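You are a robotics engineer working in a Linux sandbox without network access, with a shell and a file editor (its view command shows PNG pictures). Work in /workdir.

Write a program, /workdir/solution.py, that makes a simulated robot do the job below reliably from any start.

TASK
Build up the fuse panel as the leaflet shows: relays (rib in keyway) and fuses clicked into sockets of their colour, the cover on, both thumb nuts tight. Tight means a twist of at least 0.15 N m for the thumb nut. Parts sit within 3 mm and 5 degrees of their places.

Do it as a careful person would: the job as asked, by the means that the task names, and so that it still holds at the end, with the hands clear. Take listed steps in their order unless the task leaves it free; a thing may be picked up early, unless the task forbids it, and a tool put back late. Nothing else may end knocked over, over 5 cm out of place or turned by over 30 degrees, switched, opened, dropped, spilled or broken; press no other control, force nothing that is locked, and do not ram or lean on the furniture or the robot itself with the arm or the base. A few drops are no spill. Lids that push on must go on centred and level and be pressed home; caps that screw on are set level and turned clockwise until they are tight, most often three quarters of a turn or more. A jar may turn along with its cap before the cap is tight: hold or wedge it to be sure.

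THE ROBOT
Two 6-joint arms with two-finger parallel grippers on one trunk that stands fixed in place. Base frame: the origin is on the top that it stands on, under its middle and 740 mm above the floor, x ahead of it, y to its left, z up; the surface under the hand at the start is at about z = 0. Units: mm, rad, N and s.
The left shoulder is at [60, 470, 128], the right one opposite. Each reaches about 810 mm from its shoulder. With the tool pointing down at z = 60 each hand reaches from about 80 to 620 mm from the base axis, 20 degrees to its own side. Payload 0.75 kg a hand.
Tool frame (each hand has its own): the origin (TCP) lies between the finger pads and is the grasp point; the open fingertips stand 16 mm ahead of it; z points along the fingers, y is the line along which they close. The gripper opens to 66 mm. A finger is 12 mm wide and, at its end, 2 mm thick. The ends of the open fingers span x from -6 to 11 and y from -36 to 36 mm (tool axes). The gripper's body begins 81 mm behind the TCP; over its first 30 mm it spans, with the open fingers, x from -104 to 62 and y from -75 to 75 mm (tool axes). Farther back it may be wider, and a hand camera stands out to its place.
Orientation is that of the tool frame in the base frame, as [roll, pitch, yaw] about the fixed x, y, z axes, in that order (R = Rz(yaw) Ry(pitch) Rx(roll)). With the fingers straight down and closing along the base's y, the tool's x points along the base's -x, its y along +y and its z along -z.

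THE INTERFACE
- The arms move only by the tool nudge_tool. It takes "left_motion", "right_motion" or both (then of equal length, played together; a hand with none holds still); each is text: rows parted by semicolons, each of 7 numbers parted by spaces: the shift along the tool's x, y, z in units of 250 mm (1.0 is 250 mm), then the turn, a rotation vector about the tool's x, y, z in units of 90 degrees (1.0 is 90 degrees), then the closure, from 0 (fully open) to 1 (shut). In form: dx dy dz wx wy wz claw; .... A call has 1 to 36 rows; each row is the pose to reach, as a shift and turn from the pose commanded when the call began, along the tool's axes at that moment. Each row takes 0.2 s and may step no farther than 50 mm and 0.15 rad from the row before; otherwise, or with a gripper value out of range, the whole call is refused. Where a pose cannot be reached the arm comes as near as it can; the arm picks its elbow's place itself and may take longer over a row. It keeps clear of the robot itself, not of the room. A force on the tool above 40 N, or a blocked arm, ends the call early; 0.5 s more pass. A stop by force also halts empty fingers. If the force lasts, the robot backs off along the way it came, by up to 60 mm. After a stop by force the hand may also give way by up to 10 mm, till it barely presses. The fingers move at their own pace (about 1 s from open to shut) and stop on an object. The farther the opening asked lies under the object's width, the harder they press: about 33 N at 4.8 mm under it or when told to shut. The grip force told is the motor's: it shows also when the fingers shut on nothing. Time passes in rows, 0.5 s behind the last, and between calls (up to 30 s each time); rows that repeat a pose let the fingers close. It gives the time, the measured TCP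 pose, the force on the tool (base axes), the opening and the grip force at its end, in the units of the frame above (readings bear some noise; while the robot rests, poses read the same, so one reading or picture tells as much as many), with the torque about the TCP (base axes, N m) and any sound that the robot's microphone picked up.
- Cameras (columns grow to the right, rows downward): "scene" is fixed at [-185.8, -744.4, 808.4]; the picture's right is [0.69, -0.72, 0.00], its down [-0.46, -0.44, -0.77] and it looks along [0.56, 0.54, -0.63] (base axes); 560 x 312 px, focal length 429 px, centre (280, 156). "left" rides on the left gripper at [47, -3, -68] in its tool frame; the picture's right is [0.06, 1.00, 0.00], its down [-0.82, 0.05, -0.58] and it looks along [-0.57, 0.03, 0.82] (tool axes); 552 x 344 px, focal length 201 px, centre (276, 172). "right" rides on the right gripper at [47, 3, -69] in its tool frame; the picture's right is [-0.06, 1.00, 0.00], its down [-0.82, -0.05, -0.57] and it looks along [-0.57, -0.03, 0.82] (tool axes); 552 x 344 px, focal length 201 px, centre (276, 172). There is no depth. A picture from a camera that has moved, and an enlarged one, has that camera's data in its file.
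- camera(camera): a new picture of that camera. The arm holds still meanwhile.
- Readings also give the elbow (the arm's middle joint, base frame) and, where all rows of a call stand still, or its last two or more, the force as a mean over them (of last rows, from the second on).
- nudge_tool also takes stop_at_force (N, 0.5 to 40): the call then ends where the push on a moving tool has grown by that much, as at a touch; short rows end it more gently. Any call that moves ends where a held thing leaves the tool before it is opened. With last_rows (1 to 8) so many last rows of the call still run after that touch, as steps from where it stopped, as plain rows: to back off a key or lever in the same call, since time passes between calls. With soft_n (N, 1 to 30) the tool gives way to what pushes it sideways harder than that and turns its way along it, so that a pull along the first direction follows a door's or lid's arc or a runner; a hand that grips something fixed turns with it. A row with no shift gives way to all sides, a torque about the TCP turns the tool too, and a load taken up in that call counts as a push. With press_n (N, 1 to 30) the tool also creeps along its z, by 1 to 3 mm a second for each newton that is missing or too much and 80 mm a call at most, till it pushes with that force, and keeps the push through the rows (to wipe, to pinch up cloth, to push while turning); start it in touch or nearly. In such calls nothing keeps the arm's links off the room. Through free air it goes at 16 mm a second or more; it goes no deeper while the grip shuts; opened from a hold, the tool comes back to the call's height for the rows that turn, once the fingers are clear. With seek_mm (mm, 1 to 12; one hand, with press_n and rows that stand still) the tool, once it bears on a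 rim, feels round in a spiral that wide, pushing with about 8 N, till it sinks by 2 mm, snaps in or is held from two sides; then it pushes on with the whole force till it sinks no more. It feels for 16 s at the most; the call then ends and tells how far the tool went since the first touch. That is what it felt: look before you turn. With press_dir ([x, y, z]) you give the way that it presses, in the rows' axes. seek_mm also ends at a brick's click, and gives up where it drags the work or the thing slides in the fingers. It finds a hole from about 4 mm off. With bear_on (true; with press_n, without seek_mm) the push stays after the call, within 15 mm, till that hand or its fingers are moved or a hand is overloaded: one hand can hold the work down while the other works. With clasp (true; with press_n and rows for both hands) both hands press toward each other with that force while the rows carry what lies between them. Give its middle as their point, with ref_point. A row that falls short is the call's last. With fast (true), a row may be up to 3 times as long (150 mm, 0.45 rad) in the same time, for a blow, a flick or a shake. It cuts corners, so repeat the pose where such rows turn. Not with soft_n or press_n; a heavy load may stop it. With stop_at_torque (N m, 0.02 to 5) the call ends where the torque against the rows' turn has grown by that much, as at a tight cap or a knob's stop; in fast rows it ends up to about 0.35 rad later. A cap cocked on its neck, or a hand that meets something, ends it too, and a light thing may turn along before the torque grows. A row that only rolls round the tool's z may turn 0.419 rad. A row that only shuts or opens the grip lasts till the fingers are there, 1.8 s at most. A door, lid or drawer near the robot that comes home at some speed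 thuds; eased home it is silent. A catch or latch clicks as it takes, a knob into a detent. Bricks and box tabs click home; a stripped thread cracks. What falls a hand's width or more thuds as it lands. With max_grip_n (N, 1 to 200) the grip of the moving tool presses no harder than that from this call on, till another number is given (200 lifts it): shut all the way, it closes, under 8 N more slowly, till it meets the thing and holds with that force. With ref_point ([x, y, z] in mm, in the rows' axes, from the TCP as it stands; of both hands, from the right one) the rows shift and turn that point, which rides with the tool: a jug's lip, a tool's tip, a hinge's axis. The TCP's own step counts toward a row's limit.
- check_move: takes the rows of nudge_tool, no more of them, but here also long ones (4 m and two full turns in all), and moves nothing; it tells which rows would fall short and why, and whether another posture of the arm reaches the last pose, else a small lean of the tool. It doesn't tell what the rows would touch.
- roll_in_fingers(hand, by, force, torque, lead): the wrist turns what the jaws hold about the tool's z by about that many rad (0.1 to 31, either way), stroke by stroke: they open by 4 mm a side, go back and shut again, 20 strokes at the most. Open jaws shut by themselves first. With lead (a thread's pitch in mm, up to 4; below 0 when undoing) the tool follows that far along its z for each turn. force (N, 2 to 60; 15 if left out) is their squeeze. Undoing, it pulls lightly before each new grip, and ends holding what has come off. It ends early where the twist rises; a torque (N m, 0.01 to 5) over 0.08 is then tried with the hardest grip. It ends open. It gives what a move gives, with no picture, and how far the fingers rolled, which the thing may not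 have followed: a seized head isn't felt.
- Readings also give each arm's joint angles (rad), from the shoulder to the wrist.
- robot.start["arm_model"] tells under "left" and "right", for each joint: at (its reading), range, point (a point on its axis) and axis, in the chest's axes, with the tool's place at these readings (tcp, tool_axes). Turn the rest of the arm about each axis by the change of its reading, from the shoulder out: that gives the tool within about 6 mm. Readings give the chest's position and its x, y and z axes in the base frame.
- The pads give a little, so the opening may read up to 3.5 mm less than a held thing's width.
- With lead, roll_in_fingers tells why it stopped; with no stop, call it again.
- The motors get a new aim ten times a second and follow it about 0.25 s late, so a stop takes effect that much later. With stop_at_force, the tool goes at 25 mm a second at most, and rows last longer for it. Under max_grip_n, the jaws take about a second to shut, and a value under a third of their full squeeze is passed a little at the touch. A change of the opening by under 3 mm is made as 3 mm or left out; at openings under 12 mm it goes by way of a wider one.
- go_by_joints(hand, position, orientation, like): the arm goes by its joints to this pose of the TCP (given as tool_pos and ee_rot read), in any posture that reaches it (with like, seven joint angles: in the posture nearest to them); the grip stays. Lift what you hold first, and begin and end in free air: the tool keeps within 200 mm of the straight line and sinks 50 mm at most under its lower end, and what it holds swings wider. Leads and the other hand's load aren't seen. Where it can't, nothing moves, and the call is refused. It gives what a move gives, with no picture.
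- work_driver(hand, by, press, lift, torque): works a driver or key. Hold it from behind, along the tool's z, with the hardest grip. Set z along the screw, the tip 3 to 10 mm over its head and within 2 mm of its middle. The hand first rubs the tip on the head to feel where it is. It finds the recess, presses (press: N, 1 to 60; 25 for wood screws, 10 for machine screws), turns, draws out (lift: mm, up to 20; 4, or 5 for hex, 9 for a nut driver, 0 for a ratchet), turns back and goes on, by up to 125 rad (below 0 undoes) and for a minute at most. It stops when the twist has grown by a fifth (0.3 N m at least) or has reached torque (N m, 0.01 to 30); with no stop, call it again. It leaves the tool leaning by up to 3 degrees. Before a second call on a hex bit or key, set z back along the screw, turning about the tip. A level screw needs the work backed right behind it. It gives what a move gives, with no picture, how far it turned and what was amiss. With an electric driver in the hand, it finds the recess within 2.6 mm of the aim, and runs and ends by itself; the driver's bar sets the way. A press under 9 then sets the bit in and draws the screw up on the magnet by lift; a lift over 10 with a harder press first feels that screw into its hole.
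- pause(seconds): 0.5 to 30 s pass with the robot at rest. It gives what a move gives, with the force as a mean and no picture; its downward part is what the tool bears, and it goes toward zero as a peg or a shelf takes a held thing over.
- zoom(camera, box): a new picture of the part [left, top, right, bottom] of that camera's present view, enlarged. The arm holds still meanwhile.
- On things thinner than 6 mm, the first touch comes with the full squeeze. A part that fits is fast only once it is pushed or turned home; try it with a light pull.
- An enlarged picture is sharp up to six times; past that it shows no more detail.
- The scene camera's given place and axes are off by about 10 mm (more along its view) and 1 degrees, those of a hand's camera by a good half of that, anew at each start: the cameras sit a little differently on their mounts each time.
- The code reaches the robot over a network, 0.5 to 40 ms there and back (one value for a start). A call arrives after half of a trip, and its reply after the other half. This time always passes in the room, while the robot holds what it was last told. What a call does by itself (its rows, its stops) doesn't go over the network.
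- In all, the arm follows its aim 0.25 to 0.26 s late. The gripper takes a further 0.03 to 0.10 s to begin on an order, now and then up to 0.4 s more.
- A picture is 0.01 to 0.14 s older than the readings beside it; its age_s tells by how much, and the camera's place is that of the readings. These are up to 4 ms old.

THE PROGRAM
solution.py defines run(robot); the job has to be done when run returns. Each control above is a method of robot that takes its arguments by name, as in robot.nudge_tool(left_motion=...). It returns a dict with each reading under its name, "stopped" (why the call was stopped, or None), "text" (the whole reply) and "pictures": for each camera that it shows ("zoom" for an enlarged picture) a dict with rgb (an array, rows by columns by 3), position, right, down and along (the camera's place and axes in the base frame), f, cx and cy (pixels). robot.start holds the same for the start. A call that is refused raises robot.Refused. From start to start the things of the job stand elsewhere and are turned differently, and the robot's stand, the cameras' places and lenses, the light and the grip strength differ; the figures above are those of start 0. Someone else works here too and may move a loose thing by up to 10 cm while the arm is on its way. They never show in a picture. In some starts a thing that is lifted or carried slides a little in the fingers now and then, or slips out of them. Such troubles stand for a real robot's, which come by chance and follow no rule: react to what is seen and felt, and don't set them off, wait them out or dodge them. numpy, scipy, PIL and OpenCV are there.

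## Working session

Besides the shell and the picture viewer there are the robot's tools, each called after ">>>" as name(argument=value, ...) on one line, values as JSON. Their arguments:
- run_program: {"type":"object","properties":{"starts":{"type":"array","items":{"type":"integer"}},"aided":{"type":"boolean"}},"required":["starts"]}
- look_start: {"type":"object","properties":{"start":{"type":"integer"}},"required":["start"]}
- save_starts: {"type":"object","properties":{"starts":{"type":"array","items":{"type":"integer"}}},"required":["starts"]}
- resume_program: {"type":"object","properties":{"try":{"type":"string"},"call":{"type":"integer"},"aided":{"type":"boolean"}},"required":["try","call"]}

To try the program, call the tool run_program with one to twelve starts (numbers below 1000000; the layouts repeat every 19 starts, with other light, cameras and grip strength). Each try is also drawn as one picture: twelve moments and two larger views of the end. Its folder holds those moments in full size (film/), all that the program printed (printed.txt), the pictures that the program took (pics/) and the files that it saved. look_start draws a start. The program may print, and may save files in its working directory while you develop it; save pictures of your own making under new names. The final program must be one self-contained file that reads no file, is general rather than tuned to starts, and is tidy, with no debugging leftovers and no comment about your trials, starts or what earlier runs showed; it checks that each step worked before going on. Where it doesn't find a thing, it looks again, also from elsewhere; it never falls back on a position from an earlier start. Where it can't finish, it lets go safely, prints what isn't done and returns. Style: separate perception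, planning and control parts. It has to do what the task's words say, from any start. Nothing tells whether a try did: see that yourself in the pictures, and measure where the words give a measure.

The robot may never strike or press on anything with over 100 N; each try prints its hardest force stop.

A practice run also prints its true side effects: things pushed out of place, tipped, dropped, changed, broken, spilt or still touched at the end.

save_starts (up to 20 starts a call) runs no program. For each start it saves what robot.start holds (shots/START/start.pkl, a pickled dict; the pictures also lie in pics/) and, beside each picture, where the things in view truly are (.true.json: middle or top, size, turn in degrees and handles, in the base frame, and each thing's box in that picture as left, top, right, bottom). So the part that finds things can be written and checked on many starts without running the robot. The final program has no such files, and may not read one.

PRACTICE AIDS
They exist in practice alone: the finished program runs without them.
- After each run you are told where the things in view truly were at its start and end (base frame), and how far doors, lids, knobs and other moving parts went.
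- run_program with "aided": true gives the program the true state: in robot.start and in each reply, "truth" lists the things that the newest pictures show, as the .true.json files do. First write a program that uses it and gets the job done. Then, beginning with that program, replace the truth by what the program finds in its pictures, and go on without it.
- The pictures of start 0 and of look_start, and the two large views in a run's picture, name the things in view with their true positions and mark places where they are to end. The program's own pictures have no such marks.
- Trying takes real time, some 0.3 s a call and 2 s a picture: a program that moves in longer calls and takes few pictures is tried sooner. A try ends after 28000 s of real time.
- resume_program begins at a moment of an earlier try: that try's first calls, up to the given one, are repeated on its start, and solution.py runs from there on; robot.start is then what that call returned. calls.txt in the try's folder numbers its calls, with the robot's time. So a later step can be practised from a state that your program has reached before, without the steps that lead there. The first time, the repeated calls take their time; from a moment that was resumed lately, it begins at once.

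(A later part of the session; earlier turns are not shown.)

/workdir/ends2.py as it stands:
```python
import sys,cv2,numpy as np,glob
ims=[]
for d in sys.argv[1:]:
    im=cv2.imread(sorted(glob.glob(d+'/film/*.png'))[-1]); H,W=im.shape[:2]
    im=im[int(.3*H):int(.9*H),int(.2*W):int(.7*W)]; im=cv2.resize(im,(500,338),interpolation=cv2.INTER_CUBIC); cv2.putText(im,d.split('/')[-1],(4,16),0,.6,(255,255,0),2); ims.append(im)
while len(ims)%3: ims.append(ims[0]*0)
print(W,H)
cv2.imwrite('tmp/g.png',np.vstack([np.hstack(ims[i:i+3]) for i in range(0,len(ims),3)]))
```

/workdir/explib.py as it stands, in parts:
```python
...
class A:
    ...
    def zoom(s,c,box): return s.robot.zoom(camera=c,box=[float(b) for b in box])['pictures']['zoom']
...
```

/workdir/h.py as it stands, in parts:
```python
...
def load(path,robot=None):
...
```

>>> run_program(starts=[316,317,318,319,320,321,322,323,324,325,326,327])

```text
start 316: the program ran to its end; ended at 2412 s after 1661 calls; force stops 0; side effects: none; picture: runs/065_start316/film.png
truly, at the start (base frame, mm): panel cover middle [285.0, -404.0, 29.0], turned 87.0 degrees; blue relay middle [52.0, 214.0, 14.0], turned -152.0 degrees; white relay middle [100.0, 128.0, 14.0], turned -49.0 degrees; purple relay middle [334.0, 433.0, 14.0], turned -41.0 degrees; white relay middle [338.0, 373.0, 14.0], turned 141.0 degrees; blue relay middle [422.0, 228.0, 14.0], turned 153.0 degrees; green blade fuse middle [399.0, 4.0, 5.0], turned 6.0 degrees; yellow blade fuse middle [164.0, 132.0, 5.0], turned -154.0 degrees; red blade fuse middle [426.0, 164.0, 5.0], turned 26.0 degrees; yellow blade fuse middle [132.0, 221.0, 5.0], turned -104.0 degrees; orange blade fuse middle [534.0, 262.0, 5.0], turned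 50.0 degrees; blue blade fuse middle [405.0, 446.0, 5.0], turned 114.0 degrees; orange blade fuse middle [385.0, -121.0, 5.0], turned 176.0 degrees; blue blade fuse middle [102.0, 11.0, 5.0], turned 50.0 degrees; yellow blade fuse middle [606.0, 263.0, 5.0], turned -87.0 degrees; green blade fuse middle [194.0, 424.0, 5.0], turned -37.0 degrees
truly, at the end (base frame, mm): panel cover middle [274.0, -51.0, 59.0], turned 90.0 degrees; blue relay middle [314.0, -139.0, 42.0], turned -90.0 degrees; white relay middle [314.0, -95.0, 42.0], turned -90.0 degrees; purple relay middle [314.0, -50.0, 41.0], turned -90.0 degrees; white relay middle [314.0, -6.0, 41.0], turned -90.0 degrees; blue relay middle [314.0, 39.0, 41.0], turned -90.0 degrees; green blade fuse middle [226.0, -69.0, 39.0], turned 90.0 degrees; yellow blade fuse middle [264.0, -69.0, 39.0], turned 90.0 degrees; red blade fuse middle [264.0, -31.0, 39.0], turned 90.0 degrees; yellow blade fuse middle [264.0, 6.0, 39.0], turned 90.0 degrees; orange blade fuse middle [264.0, -106.0, 39.0], turned 90.0 degrees; blue blade fuse middle [264.0, -143.0, 39.0], turned 90.0 degrees; orange blade fuse middle [226.0, 43.0, 38.0], turned 90.0 degrees; blue blade fuse middle [226.0, 5.0, 39.0], turned 90.0 degrees; yellow blade fuse middle [226.0, -32.0, 39.0], turned 90.0 degrees; green blade fuse middle [226.0, -143.0, 39.0], turned 90.0 degrees
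Trouble: the white relay does not lie as expected.
The fuse panel is built up.

start 317: the program ran to its end; ended at 2413 s after 1764 calls; force stops 0; side effects: none; picture: runs/065_start317/film.png
truly, at the start (base frame, mm): panel cover middle [448.0, -462.0, 29.0], turned -134.0 degrees; blue relay middle [216.0, 420.0, 14.0], turned -36.0 degrees; white relay middle [411.0, 22.0, 14.0], turned -145.0 degrees; purple relay middle [366.0, 399.0, 14.0], turned -78.0 degrees; blue relay middle [48.0, 166.0, 14.0], turned 170.0 degrees; green blade fuse middle [14.0, 262.0, 5.0], turned 60.0 degrees; yellow blade fuse middle [133.0, 147.0, 5.0], turned -157.0 degrees; red blade fuse middle [288.0, 128.0, 5.0], turned -1.0 degrees; yellow blade fuse middle [355.0, 286.0, 5.0], turned -87.0 degrees; orange blade fuse middle [522.0, 361.0, 5.0], turned 11.0 degrees; blue blade fuse middle [339.0, 107.0, 5.0], turned 101.0 degrees; orange blade fuse middle [292.0, 369.0, 5.0], turned 171.0 degrees; blue blade fuse middle [127.0, -45.0, 5.0], turned 124.0 degrees; yellow blade fuse middle [481.0, 229.0, 5.0], turned 32.0 degrees; green blade fuse middle [407.0, 268.0, 5.0], turned 136.0 degrees; red blade fuse middle [425.0, 129.0, 5.0], turned 52.0 degrees
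truly, at the end (base frame, mm): panel cover middle [275.0, -51.0, 59.0], turned -90.0 degrees; blue relay middle [314.0, -139.0, 42.0], turned -90.0 degrees; white relay middle [314.0, -6.0, 41.0], turned -90.0 degrees; purple relay middle [314.0, -50.0, 42.0], turned -90.0 degrees; white relay middle [314.0, -95.0, 42.0], turned -90.0 degrees; blue relay middle [314.0, 39.0, 41.0], turned -90.0 degrees; green blade fuse middle [226.0, -69.0, 38.0], turned 90.0 degrees; yellow blade fuse middle [264.0, 5.0, 38.0], turned 90.0 degrees; red blade fuse middle [264.0, -32.0, 39.0], turned 90.0 degrees; yellow blade fuse middle [226.0, -32.0, 38.0], turned 90.0 degrees; orange blade fuse middle [226.0, 43.0, 39.0], turned 90.0 degrees; blue blade fuse middle [226.0, 5.0, 38.0], turned 90.0 degrees; orange blade fuse middle [264.0, -106.0, 39.0], turned 90.0 degrees; blue blade fuse middle [264.0, -143.0, 39.0], turned 90.0 degrees; yellow blade fuse middle [264.0, -69.0, 39.0], turned -90.0 degrees; green blade fuse middle [226.0, -142.0, 39.0], turned 90.0 degrees
Trouble: the white relay does not lie as expected.
Trouble: the yellow fuse in row 2, place 3 from the right is not in its socket.
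The fuse panel is built up.

start 318: the program ran to its end; ended at 2226 s after 1675 calls; force stops 0; side effects: none; picture: runs/065_start318/film.png
truly, at the start (base frame, mm): panel cover middle [293.0, -562.0, 29.0], turned 41.0 degrees; blue relay middle [501.0, 219.0, 14.0], turned -55.0 degrees; white relay middle [255.0, 58.0, 15.0], turned 1.0 degrees; purple relay middle [358.0, 322.0, 14.0], turned 146.0 degrees; white relay middle [434.0, 372.0, 14.0], turned -124.0 degrees; blue relay middle [108.0, 84.0, 14.0], turned -56.0 degrees; green blade fuse middle [282.0, 433.0, 5.0], turned -49.0 degrees; yellow blade fuse middle [59.0, 319.0, 5.0], turned 133.0 degrees; red blade fuse middle [122.0, 343.0, 5.0], turned -171.0 degrees; yellow blade fuse middle [69.0, 198.0, 5.0], turned 18.0 degrees; orange blade fuse middle [226.0, 403.0, 5.0], turned -16.0 degrees; blue blade fuse middle [114.0, -91.0, 5.0], turned 118.0 degrees; orange blade fuse middle [330.0, -188.0, 5.0], turned -122.0 degrees; blue blade fuse middle [371.0, 200.0, 5.0], turned 105.0 degrees; yellow blade fuse middle [221.0, 326.0, 5.0], turned 3.0 degrees; green blade fuse middle [364.0, -105.0, 5.0], turned 58.0 degrees
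truly, at the end (base frame, mm): panel cover middle [226.0, -100.0, 59.0], turned 90.0 degrees; blue relay middle [264.0, -189.0, 41.0], turned -90.0 degrees; white relay middle [264.0, -56.0, 41.0], turned -90.0 degrees; purple relay middle [264.0, -100.0, 41.0], turned -90.0 degrees; white relay middle [264.0, -144.0, 41.0], turned -90.0 degrees; blue relay middle [264.0, -11.0, 42.0], turned -90.0 degrees; green blade fuse middle [176.0, -193.0, 39.0], turned 90.0 degrees; orange blade fuse middle [176.0, -8.0, 38.0], turned -90.0 degrees; blue blade fuse middle [176.0, -45.0, 39.0], turned -90.0 degrees; orange blade fuse middle [214.0, -156.0, 39.0], turned 90.0 degrees; blue blade fuse middle [214.0, -193.0, 39.0], turned 90.0 degrees; yellow blade fuse middle [214.0, -44.0, 39.0], turned -90.0 degrees; green blade fuse middle [176.0, -118.0, 38.0], turned 90.0 degrees; red blade fuse middle [214.0, -82.0, 39.0], turned 90.0 degrees; green blade fuse middle [214.0, -7.0, 39.0], turned 90.0 degrees; thumb nut middle [225.0, 24.0, 77.0], turned -177.0 degrees
Trouble: the green fuse does not lie as expected.
The fuse panel is built up.

start 319: the program ran to its end; ended at 2936 s after 1967 calls; force stops 0; side effects: none; picture: runs/065_start319/film.png
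truly, at the start (base frame, mm): panel cover middle [456.0, -461.0, 29.0], turned 26.0 degrees; blue relay middle [87.0, -35.0, 14.0], turned -137.0 degrees; white relay middle [414.0, 221.0, 14.0], turned 130.0 degrees; purple relay middle [248.0, 447.0, 14.0], turned -152.0 degrees; white relay middle [530.0, 200.0, 14.0], turned -15.0 degrees; blue relay middle [92.0, 331.0, 14.0], turned 162.0 degrees; yellow blade fuse middle [309.0, 109.0, 5.0], turned -65.0 degrees; red blade fuse middle [421.0, -114.0, 5.0], turned 146.0 degrees; yellow blade fuse middle [452.0, 92.0, 5.0], turned -105.0 degrees; orange blade fuse middle [442.0, 162.0, 5.0], turned 15.0 degrees; blue blade fuse middle [48.0, 244.0, 5.0], turned -23.0 degrees; blue blade fuse middle [181.0, -96.0, 5.0], turned 173.0 degrees; yellow blade fuse middle [156.0, 26.0, 5.0], turned 133.0 degrees; green blade fuse middle [253.0, 141.0, 25.0], turned 90.0 degrees; red blade fuse middle [483.0, 256.0, 5.0], turned 142.0 degrees; green blade fuse middle [436.0, 267.0, 5.0], turned -107.0 degrees
truly, at the end (base frame, mm): panel cover middle [274.0, -51.0, 59.0], turned 90.0 degrees; white relay middle [314.0, -95.0, 42.0], turned -90.0 degrees; purple relay middle [314.0, -50.0, 41.0], turned -90.0 degrees; white relay middle [314.0, -6.0, 41.0], turned -90.0 degrees; blue relay middle [314.0, 39.0, 41.0], turned -90.0 degrees; yellow blade fuse middle [226.0, -32.0, 38.0], turned 90.0 degrees; red blade fuse middle [226.0, -105.0, 39.0], turned 90.0 degrees; yellow blade fuse middle [264.0, 6.0, 39.0], turned 90.0 degrees; orange blade fuse middle [264.0, -106.0, 39.0], turned 90.0 degrees; orange blade fuse middle [226.0, 43.0, 39.0], turned 90.0 degrees; blue blade fuse middle [226.0, 5.0,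 39.0], turned 90.0 degrees; green blade fuse middle [264.0, 43.0, 39.0], turned 90.0 degrees; red blade fuse middle [264.0, -32.0, 38.0], turned 90.0 degrees; green blade fuse middle [226.0, -143.0, 39.0], turned 90.0 degrees; thumb nut middle [275.0, 74.0, 77.0], turned -11.0 degrees; thumb nut middle [275.0, -174.0, 77.0], turned -26.0 degrees
Trouble: the fingers missed the blue relay.
Trouble: the arm was held up.
Trouble: the green fuse slipped from the fingers.
Trouble: the green fuse slipped from the fingers.
Trouble: the green fuse slipped from the fingers.
Trouble: the green fuse slipped from the fingers.
Trouble: the green fuse slipped from the fingers.
The fuse panel is built up.

start 320: the program ran to its end; ended at 2010 s after 1503 calls; force stops 0; side effects: none; picture: runs/065_start320/film.png
truly, at the start (base frame, mm): panel cover middle [301.0, -284.0, 29.0], turned -175.0 degrees; white relay middle [415.0, 359.0, 14.0], turned -112.0 degrees; purple relay middle [598.0, 376.0, 14.0], turned 1.0 degrees; white relay middle [417.0, 276.0, 14.0], turned 44.0 degrees; blue relay middle [504.0, 513.0, 14.0], turned -47.0 degrees; green blade fuse middle [116.0, 224.0, 5.0], turned -57.0 degrees; yellow blade fuse middle [536.0, 331.0, 5.0], turned 92.0 degrees; red blade fuse middle [477.0, 345.0, 5.0], turned -63.0 degrees; yellow blade fuse middle [343.0, 204.0, 5.0], turned -3.0 degrees; orange blade fuse middle [434.0, 52.0, 5.0], turned -145.0 degrees; blue blade fuse middle [106.0, 95.0, 5.0], turned 153.0 degrees; orange blade fuse middle [437.0, -19.0, 5.0], turned 85.0 degrees; blue blade fuse middle [153.0, 155.0, 5.0], turned -151.0 degrees; yellow blade fuse middle [218.0, 520.0, 5.0], turned 169.0 degrees; green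 blade fuse middle [184.0, 225.0, 5.0], turned 80.0 degrees; red blade fuse middle [429.0, 117.0, 5.0], turned -172.0 degrees
truly, at the end (base frame, mm): panel cover middle [274.0, 50.0, 59.0], turned 90.0 degrees; blue relay middle [314.0, -39.0, 41.0], turned -90.0 degrees; white relay middle [314.0, 6.0, 41.0], turned -90.0 degrees; purple relay middle [314.0, 50.0, 41.0], turned -90.0 degrees; white relay middle [314.0, 95.0, 41.0], turned -90.0 degrees; blue relay middle [314.0, 139.0, 41.0], turned -90.0 degrees; green blade fuse middle [264.0, 143.0, 39.0], turned 90.0 degrees; yellow blade fuse middle [264.0, 106.0, 39.0], turned 90.0 degrees; red blade fuse middle [226.0, -5.0, 39.0], turned -90.0 degrees; yellow blade fuse middle [226.0, 68.0, 39.0], turned 90.0 degrees; orange blade fuse middle [226.0, 143.0, 39.0], turned 90.0 degrees; blue blade fuse middle [264.0, -43.0, 39.0], turned 90.0 degrees; orange blade fuse middle [264.0, -6.0, 39.0], turned 90.0 degrees; blue blade fuse middle [226.0, 106.0, 39.0], turned 90.0 degrees; yellow blade fuse middle [264.0, 32.0, 38.0], turned 90.0 degrees; green blade fuse middle [226.0, -43.0, 39.0], turned 90.0 degrees
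The fuse panel is built up.

start 321: the program ran to its end; ended at 2204 s after 1655 calls; force stops 0; side effects: none; picture: runs/065_start321/film.png
truly, at the start (base frame, mm): panel cover middle [405.0, -484.0, 29.0], turned 39.0 degrees; blue relay middle [111.0, 321.0, 14.0], turned -30.0 degrees; white relay middle [602.0, 227.0, 14.0], turned 37.0 degrees; purple relay middle [319.0, 345.0, 14.0], turned 105.0 degrees; blue relay middle [141.0, 255.0, 14.0], turned -14.0 degrees; green blade fuse middle [320.0, 61.0, 5.0], turned 58.0 degrees; yellow blade fuse middle [502.0, 275.0, 5.0], turned 140.0 degrees; red blade fuse middle [124.0, 185.0, 5.0], turned -154.0 degrees; yellow blade fuse middle [438.0, 91.0, 5.0], turned -14.0 degrees; orange blade fuse middle [76.0, -45.0, 5.0], turned 62.0 degrees; blue blade fuse middle [424.0, 27.0, 5.0], turned 116.0 degrees; orange blade fuse middle [318.0, 232.0, 5.0], turned 0.0 degrees; blue blade fuse middle [150.0, 32.0, 5.0], turned -95.0 degrees; yellow blade fuse middle [396.0, 347.0, 5.0], turned 79.0 degrees; green blade fuse middle [453.0, 349.0, 5.0], turned 70.0 degrees; green blade fuse middle [432.0, 182.0, 5.0], turned -168.0 degrees
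truly, at the end (base frame, mm): panel cover middle [275.0, -100.0, 59.0], turned 90.0 degrees; blue relay middle [314.0, -189.0, 41.0], turned -90.0 degrees; white relay middle [314.0, -56.0, 41.0], turned -90.0 degrees; purple relay middle [314.0, -100.0, 41.0], turned -90.0 degrees; white relay middle [314.0, -144.0, 41.0], turned -90.0 degrees; blue relay middle [314.0, -11.0, 42.0], turned -90.0 degrees; green blade fuse middle [226.0, -119.0, 39.0], turned 90.0 degrees; yellow blade fuse middle [264.0, -118.0, 39.0], turned 90.0 degrees; yellow blade fuse middle [264.0, -45.0, 39.0], turned 90.0 degrees; blue blade fuse middle [226.0, -45.0, 39.0], turned 90.0 degrees; orange blade fuse middle [226.0, -8.0, 39.0], turned -90.0 degrees; yellow blade fuse middle [226.0, -82.0, 39.0], turned 90.0 degrees; green blade fuse middle [226.0, -193.0, 39.0], turned 90.0 degrees; green blade fuse middle [264.0, -7.0, 39.0], turned 90.0 degrees; thumb nut middle [275.0, 24.0, 77.0], turned -144.0 degrees; relay carrier middle [330.0, 275.0, 10.0], turned -90.0 degrees
Trouble: the fingers missed the blue relay.
The fuse panel is built up.

start 322: the program ran to its end; ended at 2252 s after 1632 calls; force stops 0; side effects: none; picture: runs/065_start322/film.png
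truly, at the start (base frame, mm): panel cover middle [349.0, -389.0, 29.0], turned 5.0 degrees; blue relay middle [243.0, 392.0, 14.0], turned 161.0 degrees; white relay middle [167.0, 128.0, 14.0], turned 149.0 degrees; purple relay middle [311.0, 402.0, 14.0], turned -107.0 degrees; white relay middle [417.0, 228.0, 14.0], turned 25.0 degrees; blue relay middle [152.0, 324.0, 14.0], turned 152.0 degrees; green blade fuse middle [142.0, 54.0, 5.0], turned 8.0 degrees; yellow blade fuse middle [504.0, 232.0, 5.0], turned 59.0 degrees; red blade fuse middle [455.0, -155.0, 5.0], turned 113.0 degrees; yellow blade fuse middle [102.0, 190.0, 5.0], turned -66.0 degrees; orange blade fuse middle [409.0, 22.0, 5.0], turned -140.0 degrees; blue blade fuse middle [290.0, 283.0, 5.0], turned 178.0 degrees; orange blade fuse middle [564.0, 234.0, 5.0], turned 116.0 degrees; blue blade fuse middle [55.0, 265.0, 5.0], turned -118.0 degrees; green blade fuse middle [237.0, 452.0, 5.0], turned 72.0 degrees; red blade fuse middle [528.0, 393.0, 5.0], turned -29.0 degrees
truly, at the end (base frame, mm): panel cover middle [274.0, -50.0, 59.0], turned 90.0 degrees; blue relay middle [314.0, 39.0, 41.0], turned -90.0 degrees; white relay middle [314.0, -95.0, 41.0], turned -90.0 degrees; purple relay middle [314.0, -50.0, 41.0], turned -90.0 degrees; white relay middle [314.0, -6.0, 42.0], turned -90.0 degrees; blue relay middle [314.0, -139.0, 41.0], turned -90.0 degrees; yellow blade fuse middle [226.0, -32.0, 39.0], turned 90.0 degrees; red blade fuse middle [226.0, -106.0, 39.0], turned 90.0 degrees; yellow blade fuse middle [264.0, 6.0, 39.0], turned 90.0 degrees; blue blade fuse middle [226.0, 5.0, 38.0], turned 90.0 degrees; orange blade fuse middle [226.0, 42.0, 39.0], turned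 90.0 degrees; green blade fuse middle [264.0, 43.0, 38.0], turned 90.0 degrees; red blade fuse middle [264.0, -32.0, 39.0], turned 90.0 degrees; green blade fuse middle [226.0, -69.0, 39.0], turned 90.0 degrees; thumb nut middle [275.0, -174.0, 77.0], turned 85.0 degrees; thumb nut middle [275.0, 74.0, 77.0], turned -144.0 degrees
Trouble: the white relay does not lie as expected.
The fuse panel is built up.

start 323: the program ran to its end; ended at 2374 s after 1708 calls; force stops 0; side effects: none; picture: runs/065_start323/film.png
truly, at the start (base frame, mm): panel cover middle [345.0, -480.0, 29.0], turned 135.0 degrees; blue relay middle [440.0, 61.0, 14.0], turned -157.0 degrees; white relay middle [333.0, 409.0, 14.0], turned -95.0 degrees; purple relay middle [432.0, 435.0, 14.0], turned 84.0 degrees; white relay middle [546.0, 190.0, 14.0], turned -4.0 degrees; blue relay middle [569.0, 351.0, 14.0], turned 121.0 degrees; green blade fuse middle [462.0, -21.0, 5.0], turned -45.0 degrees; yellow blade fuse middle [421.0, 130.0, 5.0], turned 63.0 degrees; red blade fuse middle [489.0, 251.0, 5.0], turned -48.0 degrees; yellow blade fuse middle [168.0, -71.0, 5.0], turned -118.0 degrees; orange blade fuse middle [402.0, -1.0, 5.0], turned -36.0 degrees; blue blade fuse middle [124.0, 177.0, 5.0], turned 108.0 degrees; orange blade fuse middle [407.0, -103.0, 5.0], turned -48.0 degrees; blue blade fuse middle [268.0, 113.0, 9.0], turned -178.0 degrees; yellow blade fuse middle [162.0, 84.0, 5.0], turned 104.0 degrees; green blade fuse middle [162.0, 301.0, 5.0], turned 10.0 degrees
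truly, at the end (base frame, mm): panel cover middle [275.0, -51.0, 59.0], turned -90.0 degrees; blue relay middle [314.0, 39.0, 41.0], turned -90.0 degrees; white relay middle [314.0, -95.0, 42.0], turned -90.0 degrees; purple relay middle [314.0, -50.0, 41.0], turned -90.0 degrees; white relay middle [314.0, -6.0, 42.0], turned -90.0 degrees; blue relay middle [314.0, -139.0, 42.0], turned -90.0 degrees; green blade fuse middle [264.0, 43.0, 39.0], turned 90.0 degrees; yellow blade fuse middle [226.0, -32.0, 39.0], turned 90.0 degrees; red blade fuse middle [264.0, -32.0, 39.0], turned 90.0 degrees; yellow blade fuse middle [264.0, 5.0, 39.0], turned 90.0 degrees; orange blade fuse middle [264.0, -106.0, 39.0], turned 90.0 degrees; blue blade fuse middle [264.0, -143.0, 39.0], turned 90.0 degrees; orange blade fuse middle [226.0, 42.0, 38.0], turned 90.0 degrees; blue blade fuse middle [226.0, 6.0, 38.0], turned 90.0 degrees; green blade fuse middle [226.0, -69.0, 39.0], turned 90.0 degrees; thumb nut middle [275.0, -174.0, 77.0], turned 178.0 degrees
Trouble: the blue relay does not lie as expected.
The fuse panel is built up.

start 324: the program ran to its end; ended at 2287 s after 1687 calls; force stops 0; side effects: none; picture: runs/065_start324/film.png
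truly, at the start (base frame, mm): panel cover middle [386.0, -464.0, 29.0], turned 64.0 degrees; blue relay middle [546.0, 243.0, 14.0], turned 168.0 degrees; white relay middle [167.0, 38.0, 14.0], turned -95.0 degrees; purple relay middle [157.0, 273.0, 14.0], turned 84.0 degrees; white relay middle [428.0, 44.0, 14.0], turned -164.0 degrees; green blade fuse middle [271.0, 401.0, 5.0], turned -25.0 degrees; yellow blade fuse middle [97.0, -115.0, 5.0], turned -100.0 degrees; red blade fuse middle [398.0, 124.0, 5.0], turned -2.0 degrees; yellow blade fuse middle [138.0, -60.0, 5.0], turned -41.0 degrees; orange blade fuse middle [456.0, 135.0, 5.0], turned 31.0 degrees; blue blade fuse middle [405.0, 203.0, 5.0], turned 84.0 degrees; orange blade fuse middle [354.0, 388.0, 5.0], turned 117.0 degrees; blue blade fuse middle [501.0, 385.0, 5.0], turned -123.0 degrees; yellow blade fuse middle [285.0, 231.0, 5.0], turned -89.0 degrees; green blade fuse middle [443.0, -69.0, 5.0], turned 22.0 degrees; red blade fuse middle [108.0, 2.0, 5.0], turned 71.0 degrees
truly, at the end (base frame, mm): panel cover middle [275.0, -100.0, 59.0], turned 90.0 degrees; blue relay middle [314.0, -189.0, 41.0], turned -90.0 degrees; white relay middle [314.0, -145.0, 42.0], turned -90.0 degrees; purple relay middle [314.0, -100.0, 41.0], turned -90.0 degrees; white relay middle [314.0, -56.0, 41.0], turned -90.0 degrees; blue relay middle [314.0, -11.0, 41.0], turned -90.0 degrees; green blade fuse middle [264.0, -8.0, 39.0], turned 90.0 degrees; red blade fuse middle [226.0, -156.0, 39.0], turned 90.0 degrees; orange blade fuse middle [226.0, -7.0, 39.0], turned 90.0 degrees; blue blade fuse middle [226.0, -45.0, 39.0], turned 90.0 degrees; orange blade fuse middle [264.0, -156.0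, 39.0], turned 90.0 degrees; blue blade fuse middle [264.0, -193.0, 39.0], turned 90.0 degrees; yellow blade fuse middle [226.0, -81.0, 38.0], turned -90.0 degrees; green blade fuse middle [226.0, -193.0, 38.0], turned 90.0 degrees; thumb nut middle [275.0, 24.0, 77.0], turned -98.0 degrees; thumb nut middle [275.0, -224.0, 77.0], turned 73.0 degrees
Trouble: the white relay does not lie as expected.
Trouble: the yellow fuse slipped from the fingers.
The fuse panel is built up.

start 325: the program ran to its end; ended at 2085 s after 1540 calls; force stops 0; side effects: none; picture: runs/065_start325/film.png
truly, at the start (base frame, mm): panel cover middle [337.0, -384.0, 29.0], turned 127.0 degrees; blue relay middle [418.0, 277.0, 14.0], turned 56.0 degrees; white relay middle [371.0, 511.0, 14.0], turned 162.0 degrees; purple relay middle [270.0, 561.0, 14.0], turned 97.0 degrees; white relay middle [537.0, 466.0, 14.0], turned -99.0 degrees; blue relay middle [442.0, 173.0, 14.0], turned -104.0 degrees; green blade fuse middle [432.0, 124.0, 5.0], turned 120.0 degrees; yellow blade fuse middle [459.0, 537.0, 5.0], turned 160.0 degrees; red blade fuse middle [241.0, 245.0, 5.0], turned 75.0 degrees; yellow blade fuse middle [420.0, 59.0, 5.0], turned 17.0 degrees; orange blade fuse middle [50.0, 141.0, 5.0], turned 82.0 degrees; blue blade fuse middle [384.0, 109.0, 5.0], turned -126.0 degrees; orange blade fuse middle [384.0, -92.0, 5.0], turned -92.0 degrees; blue blade fuse middle [496.0, 406.0, 5.0], turned -171.0 degrees; yellow blade fuse middle [442.0, 346.0, 5.0], turned -8.0 degrees; green blade fuse middle [428.0, 228.0, 5.0], turned -96.0 degrees
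truly, at the end (base frame, mm): panel cover middle [275.0, 51.0, 59.0], turned 90.0 degrees; blue relay middle [314.0, -39.0, 41.0], turned -90.0 degrees; white relay middle [314.0, 6.0, 42.0], turned -90.0 degrees; purple relay middle [314.0, 50.0, 42.0], turned -90.0 degrees; white relay middle [314.0, 95.0, 41.0], turned -90.0 degrees; blue relay middle [314.0, 139.0, 41.0], turned -90.0 degrees; green blade fuse middle [226.0, -43.0, 39.0], turned 90.0 degrees; yellow blade fuse middle [264.0, 32.0, 38.0], turned 90.0 degrees; red blade fuse middle [226.0, -5.0, 39.0], turned 90.0 degrees; yellow blade fuse middle [264.0, 106.0, 39.0], turned 90.0 degrees; orange blade fuse middle [264.0, -5.0, 39.0], turned 90.0 degrees; blue blade fuse middle [264.0, -43.0, 38.0], turned 90.0 degrees; orange blade fuse middle [226.0, 143.0, 39.0], turned 90.0 degrees; blue blade fuse middle [226.0, 106.0, 39.0], turned 90.0 degrees; yellow blade fuse middle [226.0, 68.0, 39.0], turned 90.0 degrees; green blade fuse middle [226.0, 31.0, 38.0], turned -90.0 degrees
The fuse panel is built up.

start 326: the program ran to its end; ended at 2153 s after 1558 calls; force stops 0; side effects: none; picture: runs/065_start326/film.png
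truly, at the start (base frame, mm): panel cover middle [273.0, -434.0, 29.0], turned 90.0 degrees; blue relay middle [89.0, 333.0, 14.0], turned -43.0 degrees; white relay middle [386.0, 368.0, 14.0], turned 172.0 degrees; purple relay middle [558.0, 230.0, 14.0], turned 166.0 degrees; white relay middle [354.0, 109.0, 14.0], turned 82.0 degrees; blue relay middle [363.0, 415.0, 14.0], turned 137.0 degrees; green blade fuse middle [535.0, 349.0, 5.0], turned -115.0 degrees; yellow blade fuse middle [113.0, 135.0, 5.0], turned 100.0 degrees; red blade fuse middle [413.0, 126.0, 5.0], turned -127.0 degrees; yellow blade fuse middle [454.0, 259.0, 5.0], turned -44.0 degrees; orange blade fuse middle [101.0, -78.0, 5.0], turned 97.0 degrees; blue blade fuse middle [409.0, 39.0, 5.0], turned 54.0 degrees; blue blade fuse middle [134.0, 2.0, 5.0], turned -58.0 degrees; yellow blade fuse middle [420.0, 201.0, 5.0], turned -2.0 degrees; green blade fuse middle [524.0, 294.0, 5.0], turned -173.0 degrees; red blade fuse middle [35.0, 163.0, 5.0], turned 77.0 degrees
truly, at the end (base frame, mm): panel cover middle [275.0, -50.0, 59.0], turned 90.0 degrees; white relay middle [314.0, -6.0, 41.0], turned -90.0 degrees; purple relay middle [314.0, -50.0, 41.0], turned -90.0 degrees; white relay middle [314.0, -95.0, 41.0], turned -90.0 degrees; blue relay middle [314.0, 39.0, 41.0], turned -90.0 degrees; green blade fuse middle [226.0, -69.0, 39.0], turned 90.0 degrees; red blade fuse middle [226.0, -106.0, 38.0], turned 90.0 degrees; yellow blade fuse middle [264.0, 6.0, 39.0], turned 90.0 degrees; orange blade fuse middle [226.0, 43.0, 39.0], turned 90.0 degrees; blue blade fuse middle [226.0, 6.0, 39.0], turned 90.0 degrees; yellow blade fuse middle [226.0, -32.0, 39.0], turned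 90.0 degrees; green blade fuse middle [264.0, 43.0, 39.0], turned 90.0 degrees; thumb nut middle [275.0, 74.0, 77.0], turned -136.0 degrees; relay carrier middle [328.0, 328.0, 10.0], turned -91.0 degrees
Trouble: the rib of the white relay is on another side.
Trouble: the rib of the blue relay is on another side.
The fuse panel is built up.

start 327: the program ran to its end; ended at 2345 s after 1684 calls; force stops 0; side effects: none; picture: runs/065_start327/film.png
truly, at the start (base frame, mm): panel cover middle [374.0, -475.0, 29.0], turned 4.0 degrees; blue relay middle [593.0, 381.0, 14.0], turned 138.0 degrees; white relay middle [119.0, 157.0, 14.0], turned 32.0 degrees; purple relay middle [402.0, 422.0, 14.0], turned 56.0 degrees; white relay middle [575.0, 284.0, 14.0], turned 151.0 degrees; blue relay middle [61.0, 259.0, 14.0], turned 135.0 degrees; green blade fuse middle [508.0, 181.0, 5.0], turned -43.0 degrees; yellow blade fuse middle [397.0, 275.0, 5.0], turned 26.0 degrees; red blade fuse middle [394.0, -180.0, 5.0], turned 158.0 degrees; yellow blade fuse middle [446.0, 217.0, 5.0], turned 33.0 degrees; orange blade fuse middle [433.0, -39.0, 5.0], turned -85.0 degrees; blue blade fuse middle [612.0, 194.0, 5.0], turned 139.0 degrees; orange blade fuse middle [131.0, 237.0, 5.0], turned -109.0 degrees; blue blade fuse middle [425.0, -103.0, 5.0], turned -25.0 degrees; yellow blade fuse middle [149.0, -39.0, 5.0], turned 89.0 degrees; green blade fuse middle [158.0, 35.0, 5.0], turned 76.0 degrees
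truly, at the end (base frame, mm): panel cover middle [275.0, -51.0, 59.0], turned 90.0 degrees; blue relay middle [314.0, 39.0, 41.0], turned -90.0 degrees; purple relay middle [314.0, -50.0, 41.0], turned -90.0 degrees; white relay middle [314.0, -6.0, 42.0], turned -90.0 degrees; blue relay middle [314.0, -139.0, 42.0], turned -90.0 degrees; green blade fuse middle [226.0, -68.0, 39.0], turned 90.0 degrees; yellow blade fuse middle [226.0, -32.0, 39.0], turned -90.0 degrees; red blade fuse middle [226.0, -105.0, 39.0], turned 90.0 degrees; yellow blade fuse middle [264.0, 6.0, 38.0], turned 90.0 degrees; orange blade fuse middle [264.0, -105.0, 39.0], turned 90.0 degrees; blue blade fuse middle [226.0, 6.0, 39.0], turned 90.0 degrees; orange blade fuse middle [226.0, 43.0, 39.0], turned 90.0 degrees; blue blade fuse middle [264.0, -143.0, 39.0], turned 90.0 degrees; yellow blade fuse middle [264.0, -69.0, 39.0], turned 90.0 degrees; green blade fuse middle [264.0, 43.0, 38.0], turned 90.0 degrees; red blade fuse middle [264.0, -32.0, 39.0], turned 90.0 degrees
Trouble: the fingers missed the blue fuse.
The fuse panel is built up.
```

```bash
cd /workdir && python3 ends2.py runs/065_start*
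```

```text
640 400
```

View /workdir/tmp/g.png

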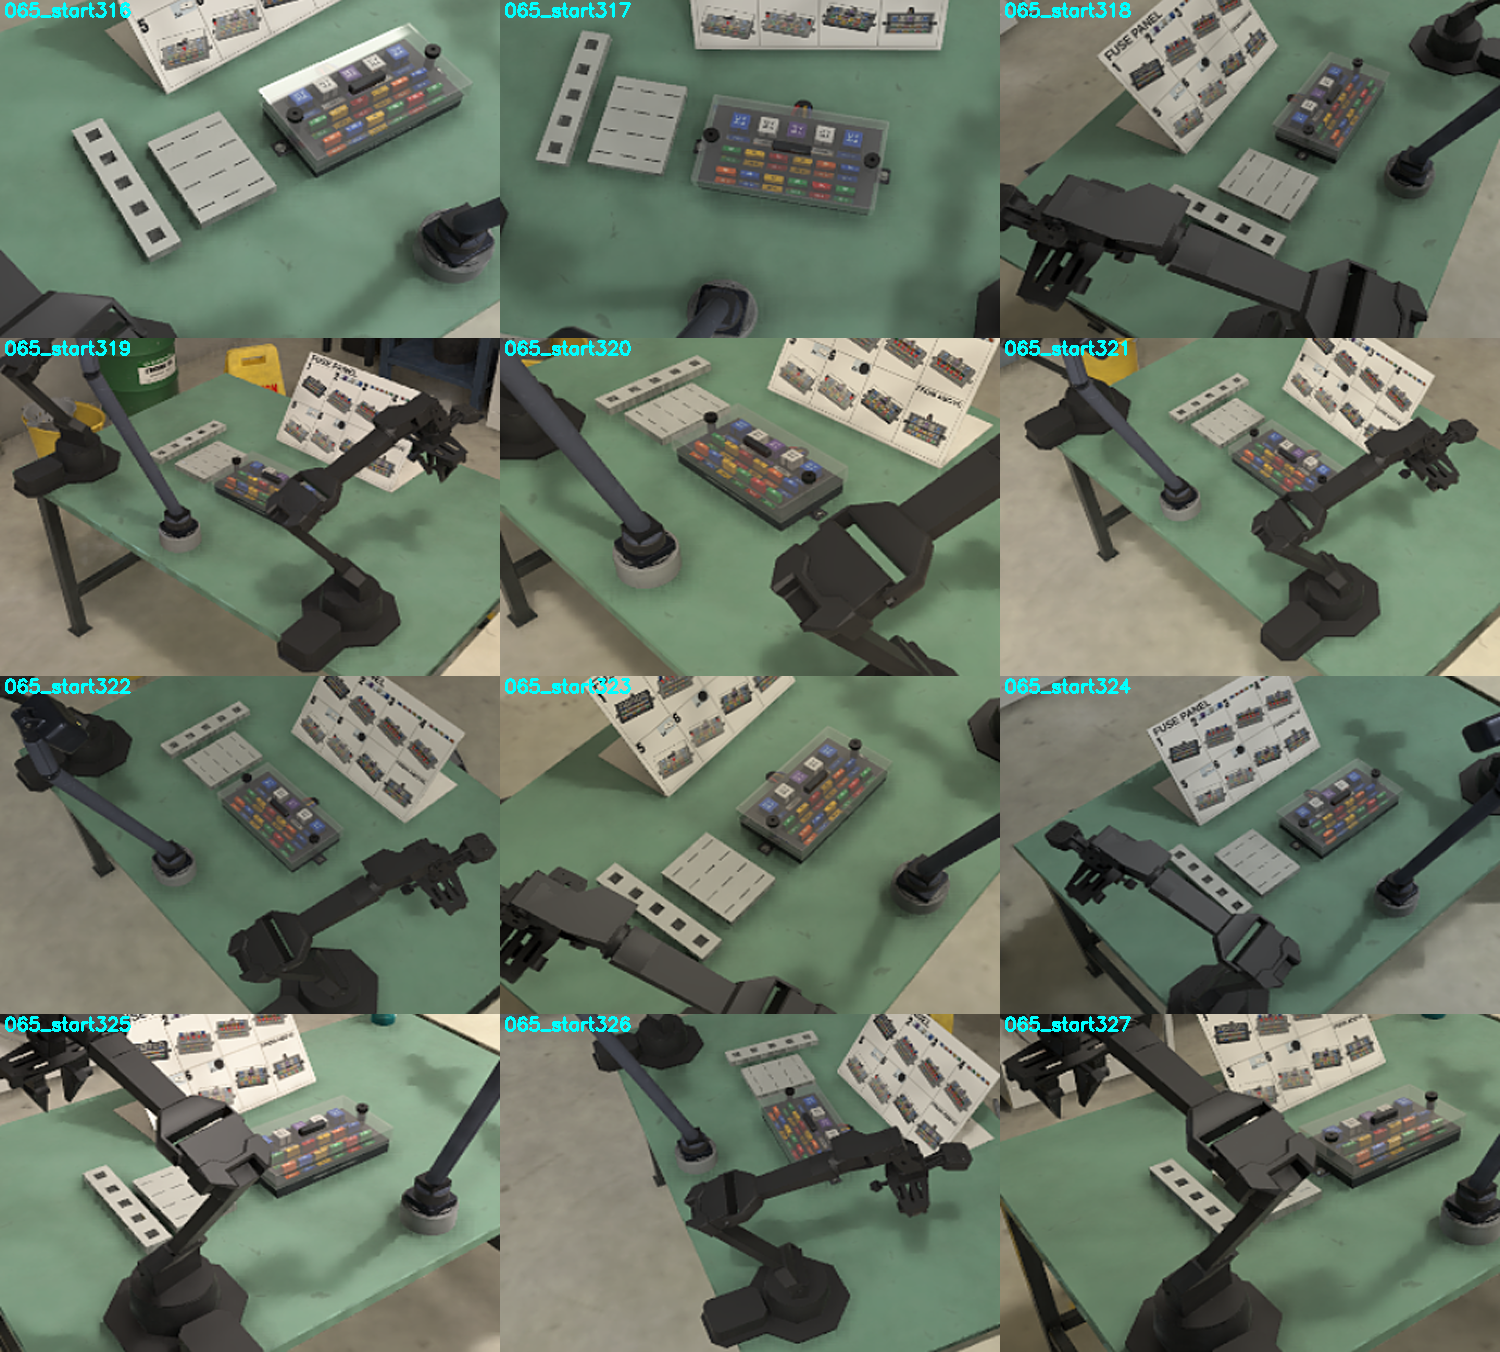

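View /workdir/runs/065_start319/film.png

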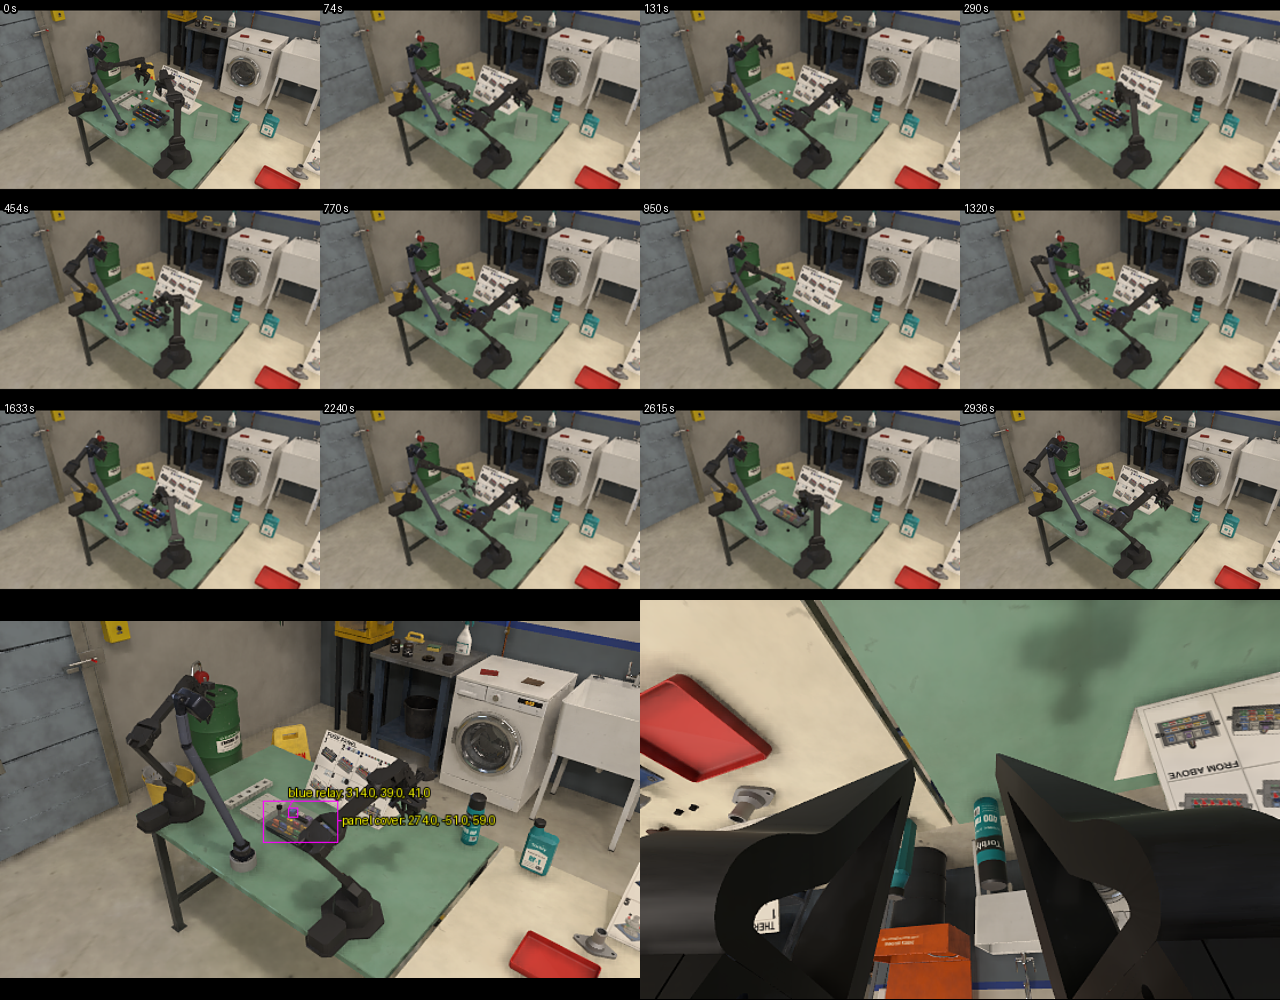

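```bash
cd /workdir && for s in 325 326; do echo $s; awk '$4!="nudge_tool"' runs/065_start$s/calls.txt | tail -32 | awk '{printf "%s %s %s | ", $1,$2,substr($4,1,2)} END{print ""}'; ls runs/065_start$s/film | tr '\n' ' '; done
python3 - <<'EOF'
import json,glob,numpy as np,re
for s,pt in ((319,(253,141,25)),(317,(264,-69,39))):
    print(s); calls={int(l.split()[0]):l.split()[1] for l in open(f'/workdir/runs/065_start{s}/calls.txt')}
    out=[]
    for f in sorted(glob.glob(f'/workdir/runs/065_start{s}/pics/*.json'),key=lambda f:int(f.split('/')[-1].split('_')[0])):
        d=json.load(open(f))
        if not out: print(d); out.append('')
        try:
            p=np.array(d['position']); v=np.array(pt)-p; z=v@d['along']; u=d['cx']+d['f']*(v@d['right'])/z; w=d['cy']+d['f']*(v@d['down'])/z
        except Exception as e: break
        if 0<z<190 and 100<u<450 and 80<w<400 and d['f']>600: out.append(f.split('/')[-1].split('_')[0])
    print(out)
EOF
```

```text
325
1257 1661.2 zo | 1259 1661.9 zo | 1260 1663.0 zo | 1277 1680.9 go | 1279 1684.0 pa | 1280 1684.0 zo | 1281 1686.5 go | 1284 1689.7 zo | 1292 1697.4 go | 1296 1707.2 zo | 1298 1708.3 zo | 1300 1709.0 zo | 1301 1709.4 zo | 1309 1732.3 go | 1382 1854.8 go | 1403 1872.4 go | 1405 1876.3 pa | 1406 1876.3 zo | 1407 1882.2 go | 1410 1884.8 zo | 1418 1893.0 go | 1425 1904.5 go | 1427 1910.0 go | 1430 1915.7 zo | 1437 1923.0 go | 1440 1929.2 zo | 1442 1930.3 zo | 1444 1931.2 zo | 1445 1931.7 zo | 1451 1948.1 go | 1521 2066.7 go | 1539 2081.7 go | 
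00_0s.png 01_50s.png 02_96s.png 03_179s.png 04_319s.png 05_493s.png 06_717s.png 07_886s.png 08_1093s.png 09_1426s.png 10_1758s.png 11_2085s.png 326
1273 1715.9 zo | 1275 1716.7 zo | 1276 1717.8 zo | 1285 1727.5 go | 1287 1734.5 pa | 1288 1734.5 zo | 1289 1736.9 go | 1292 1741.1 zo | 1297 1746.8 go | 1301 1757.5 zo | 1303 1758.7 zo | 1305 1759.4 zo | 1306 1759.8 zo | 1310 1779.5 go | 1379 1900.7 go | 1399 1917.9 go | 1401 1920.0 pa | 1402 1920.0 zo | 1403 1926.8 go | 1406 1929.2 zo | 1413 1936.0 go | 1420 1946.6 go | 1422 1954.7 go | 1425 1960.1 zo | 1432 1967.6 go | 1435 1971.5 zo | 1437 1972.4 zo | 1439 1973.3 zo | 1440 1973.7 zo | 1451 1998.9 go | 1525 2122.9 go | 1557 2148.8 go | 
00_0s.png 01_54s.png 02_103s.png 03_222s.png 04_342s.png 05_523s.png 06_761s.png 07_936s.png 08_1152s.png 09_1492s.png 10_1835s.png 11_2153s.png 319
{'position': [291.2, 94.3, 310.1], 'right': [-0.0542, 0.9985, 0.0133], 'down': [0.8233, 0.0372, 0.5664], 'along': [0.565, 0.0417, -0.824], 'f': 200.8, 'cx': 276.0, 'cy': 172.0, 'age_s': 0.022}
['']
317
{'position': [298.2, 231.9, 311.4], 'right': [-0.0589, 0.9982, 0.0114], 'down': [0.8229, 0.0421, 0.5667], 'along': [0.5651, 0.0427, -0.8239], 'f': 200.8, 'cx': 276.0, 'cy': 172.0, 'age_s': 0.095}
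['', '897', '961', '963', '965', '1092', '1094', '1096', '1142']
```

```bash
cd /workdir && python3 - <<'EOF'
import json,glob,numpy as np,cv2
def num(f): return int(f.split('/')[-1].split('_')[0])
def tile(f,t):
    im=cv2.resize(cv2.imread(f),(250,170)); cv2.putText(im,t,(3,14),0,.5,(0,255,255),1); return im
ims=[]
pt=np.array((253,141,25))
sel=[]
for f in sorted(glob.glob('runs/065_start319/pics/*zoom.json'),key=num):
    d=json.load(open(f)); v=pt-np.array(d['position']); z=v@d['along']; u=d['cx']+d['f']*(v@d['right'])/z; w=d['cy']+d['f']*(v@d['down'])/z
    H,W=cv2.imread(f[:-4]+'png').shape[:2]
    if 0<z<230 and 0<u<W and 0<w<H and num(f)>100: sel.append(f)
print([num(f) for f in sel], len(glob.glob('runs/065_start319/pics/*zoom.json')), max(map(num,glob.glob('runs/065_start319/pics/*zoom.json'))))
for f in sel[:18]: ims.append(tile(f[:-4]+'png','319:%d'%num(f)))
fs=[f for f in sorted(glob.glob('runs/065_start317/pics/*zoom.png'),key=num) if 940<num(f)<1160]
print([num(f) for f in fs])
for f in fs[:24]: ims.append(tile(f,'317:%d'%num(f)))
while len(ims)%6: ims.append(ims[0]*0)
cv2.imwrite('tmp/g.png',np.vstack([np.hstack(ims[i:i+6]) for i in range(0,len(ims),6)]))
EOF
```

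```text
[503, 659, 663, 687, 691, 695, 699, 704, 708, 712, 745, 749, 753, 757, 762, 767, 772, 800, 804, 808, 812, 816, 822, 826, 852, 856, 860, 865, 869, 873, 877, 902, 906, 910, 914, 918, 922, 927, 982, 1914, 1916, 1918, 1919] 235 1919
[950, 961, 963, 965, 966, 1019, 1023, 1028, 1032, 1037, 1042, 1064, 1081, 1092, 1094, 1096, 1097, 1122, 1127, 1138, 1140, 1142, 1143]
```

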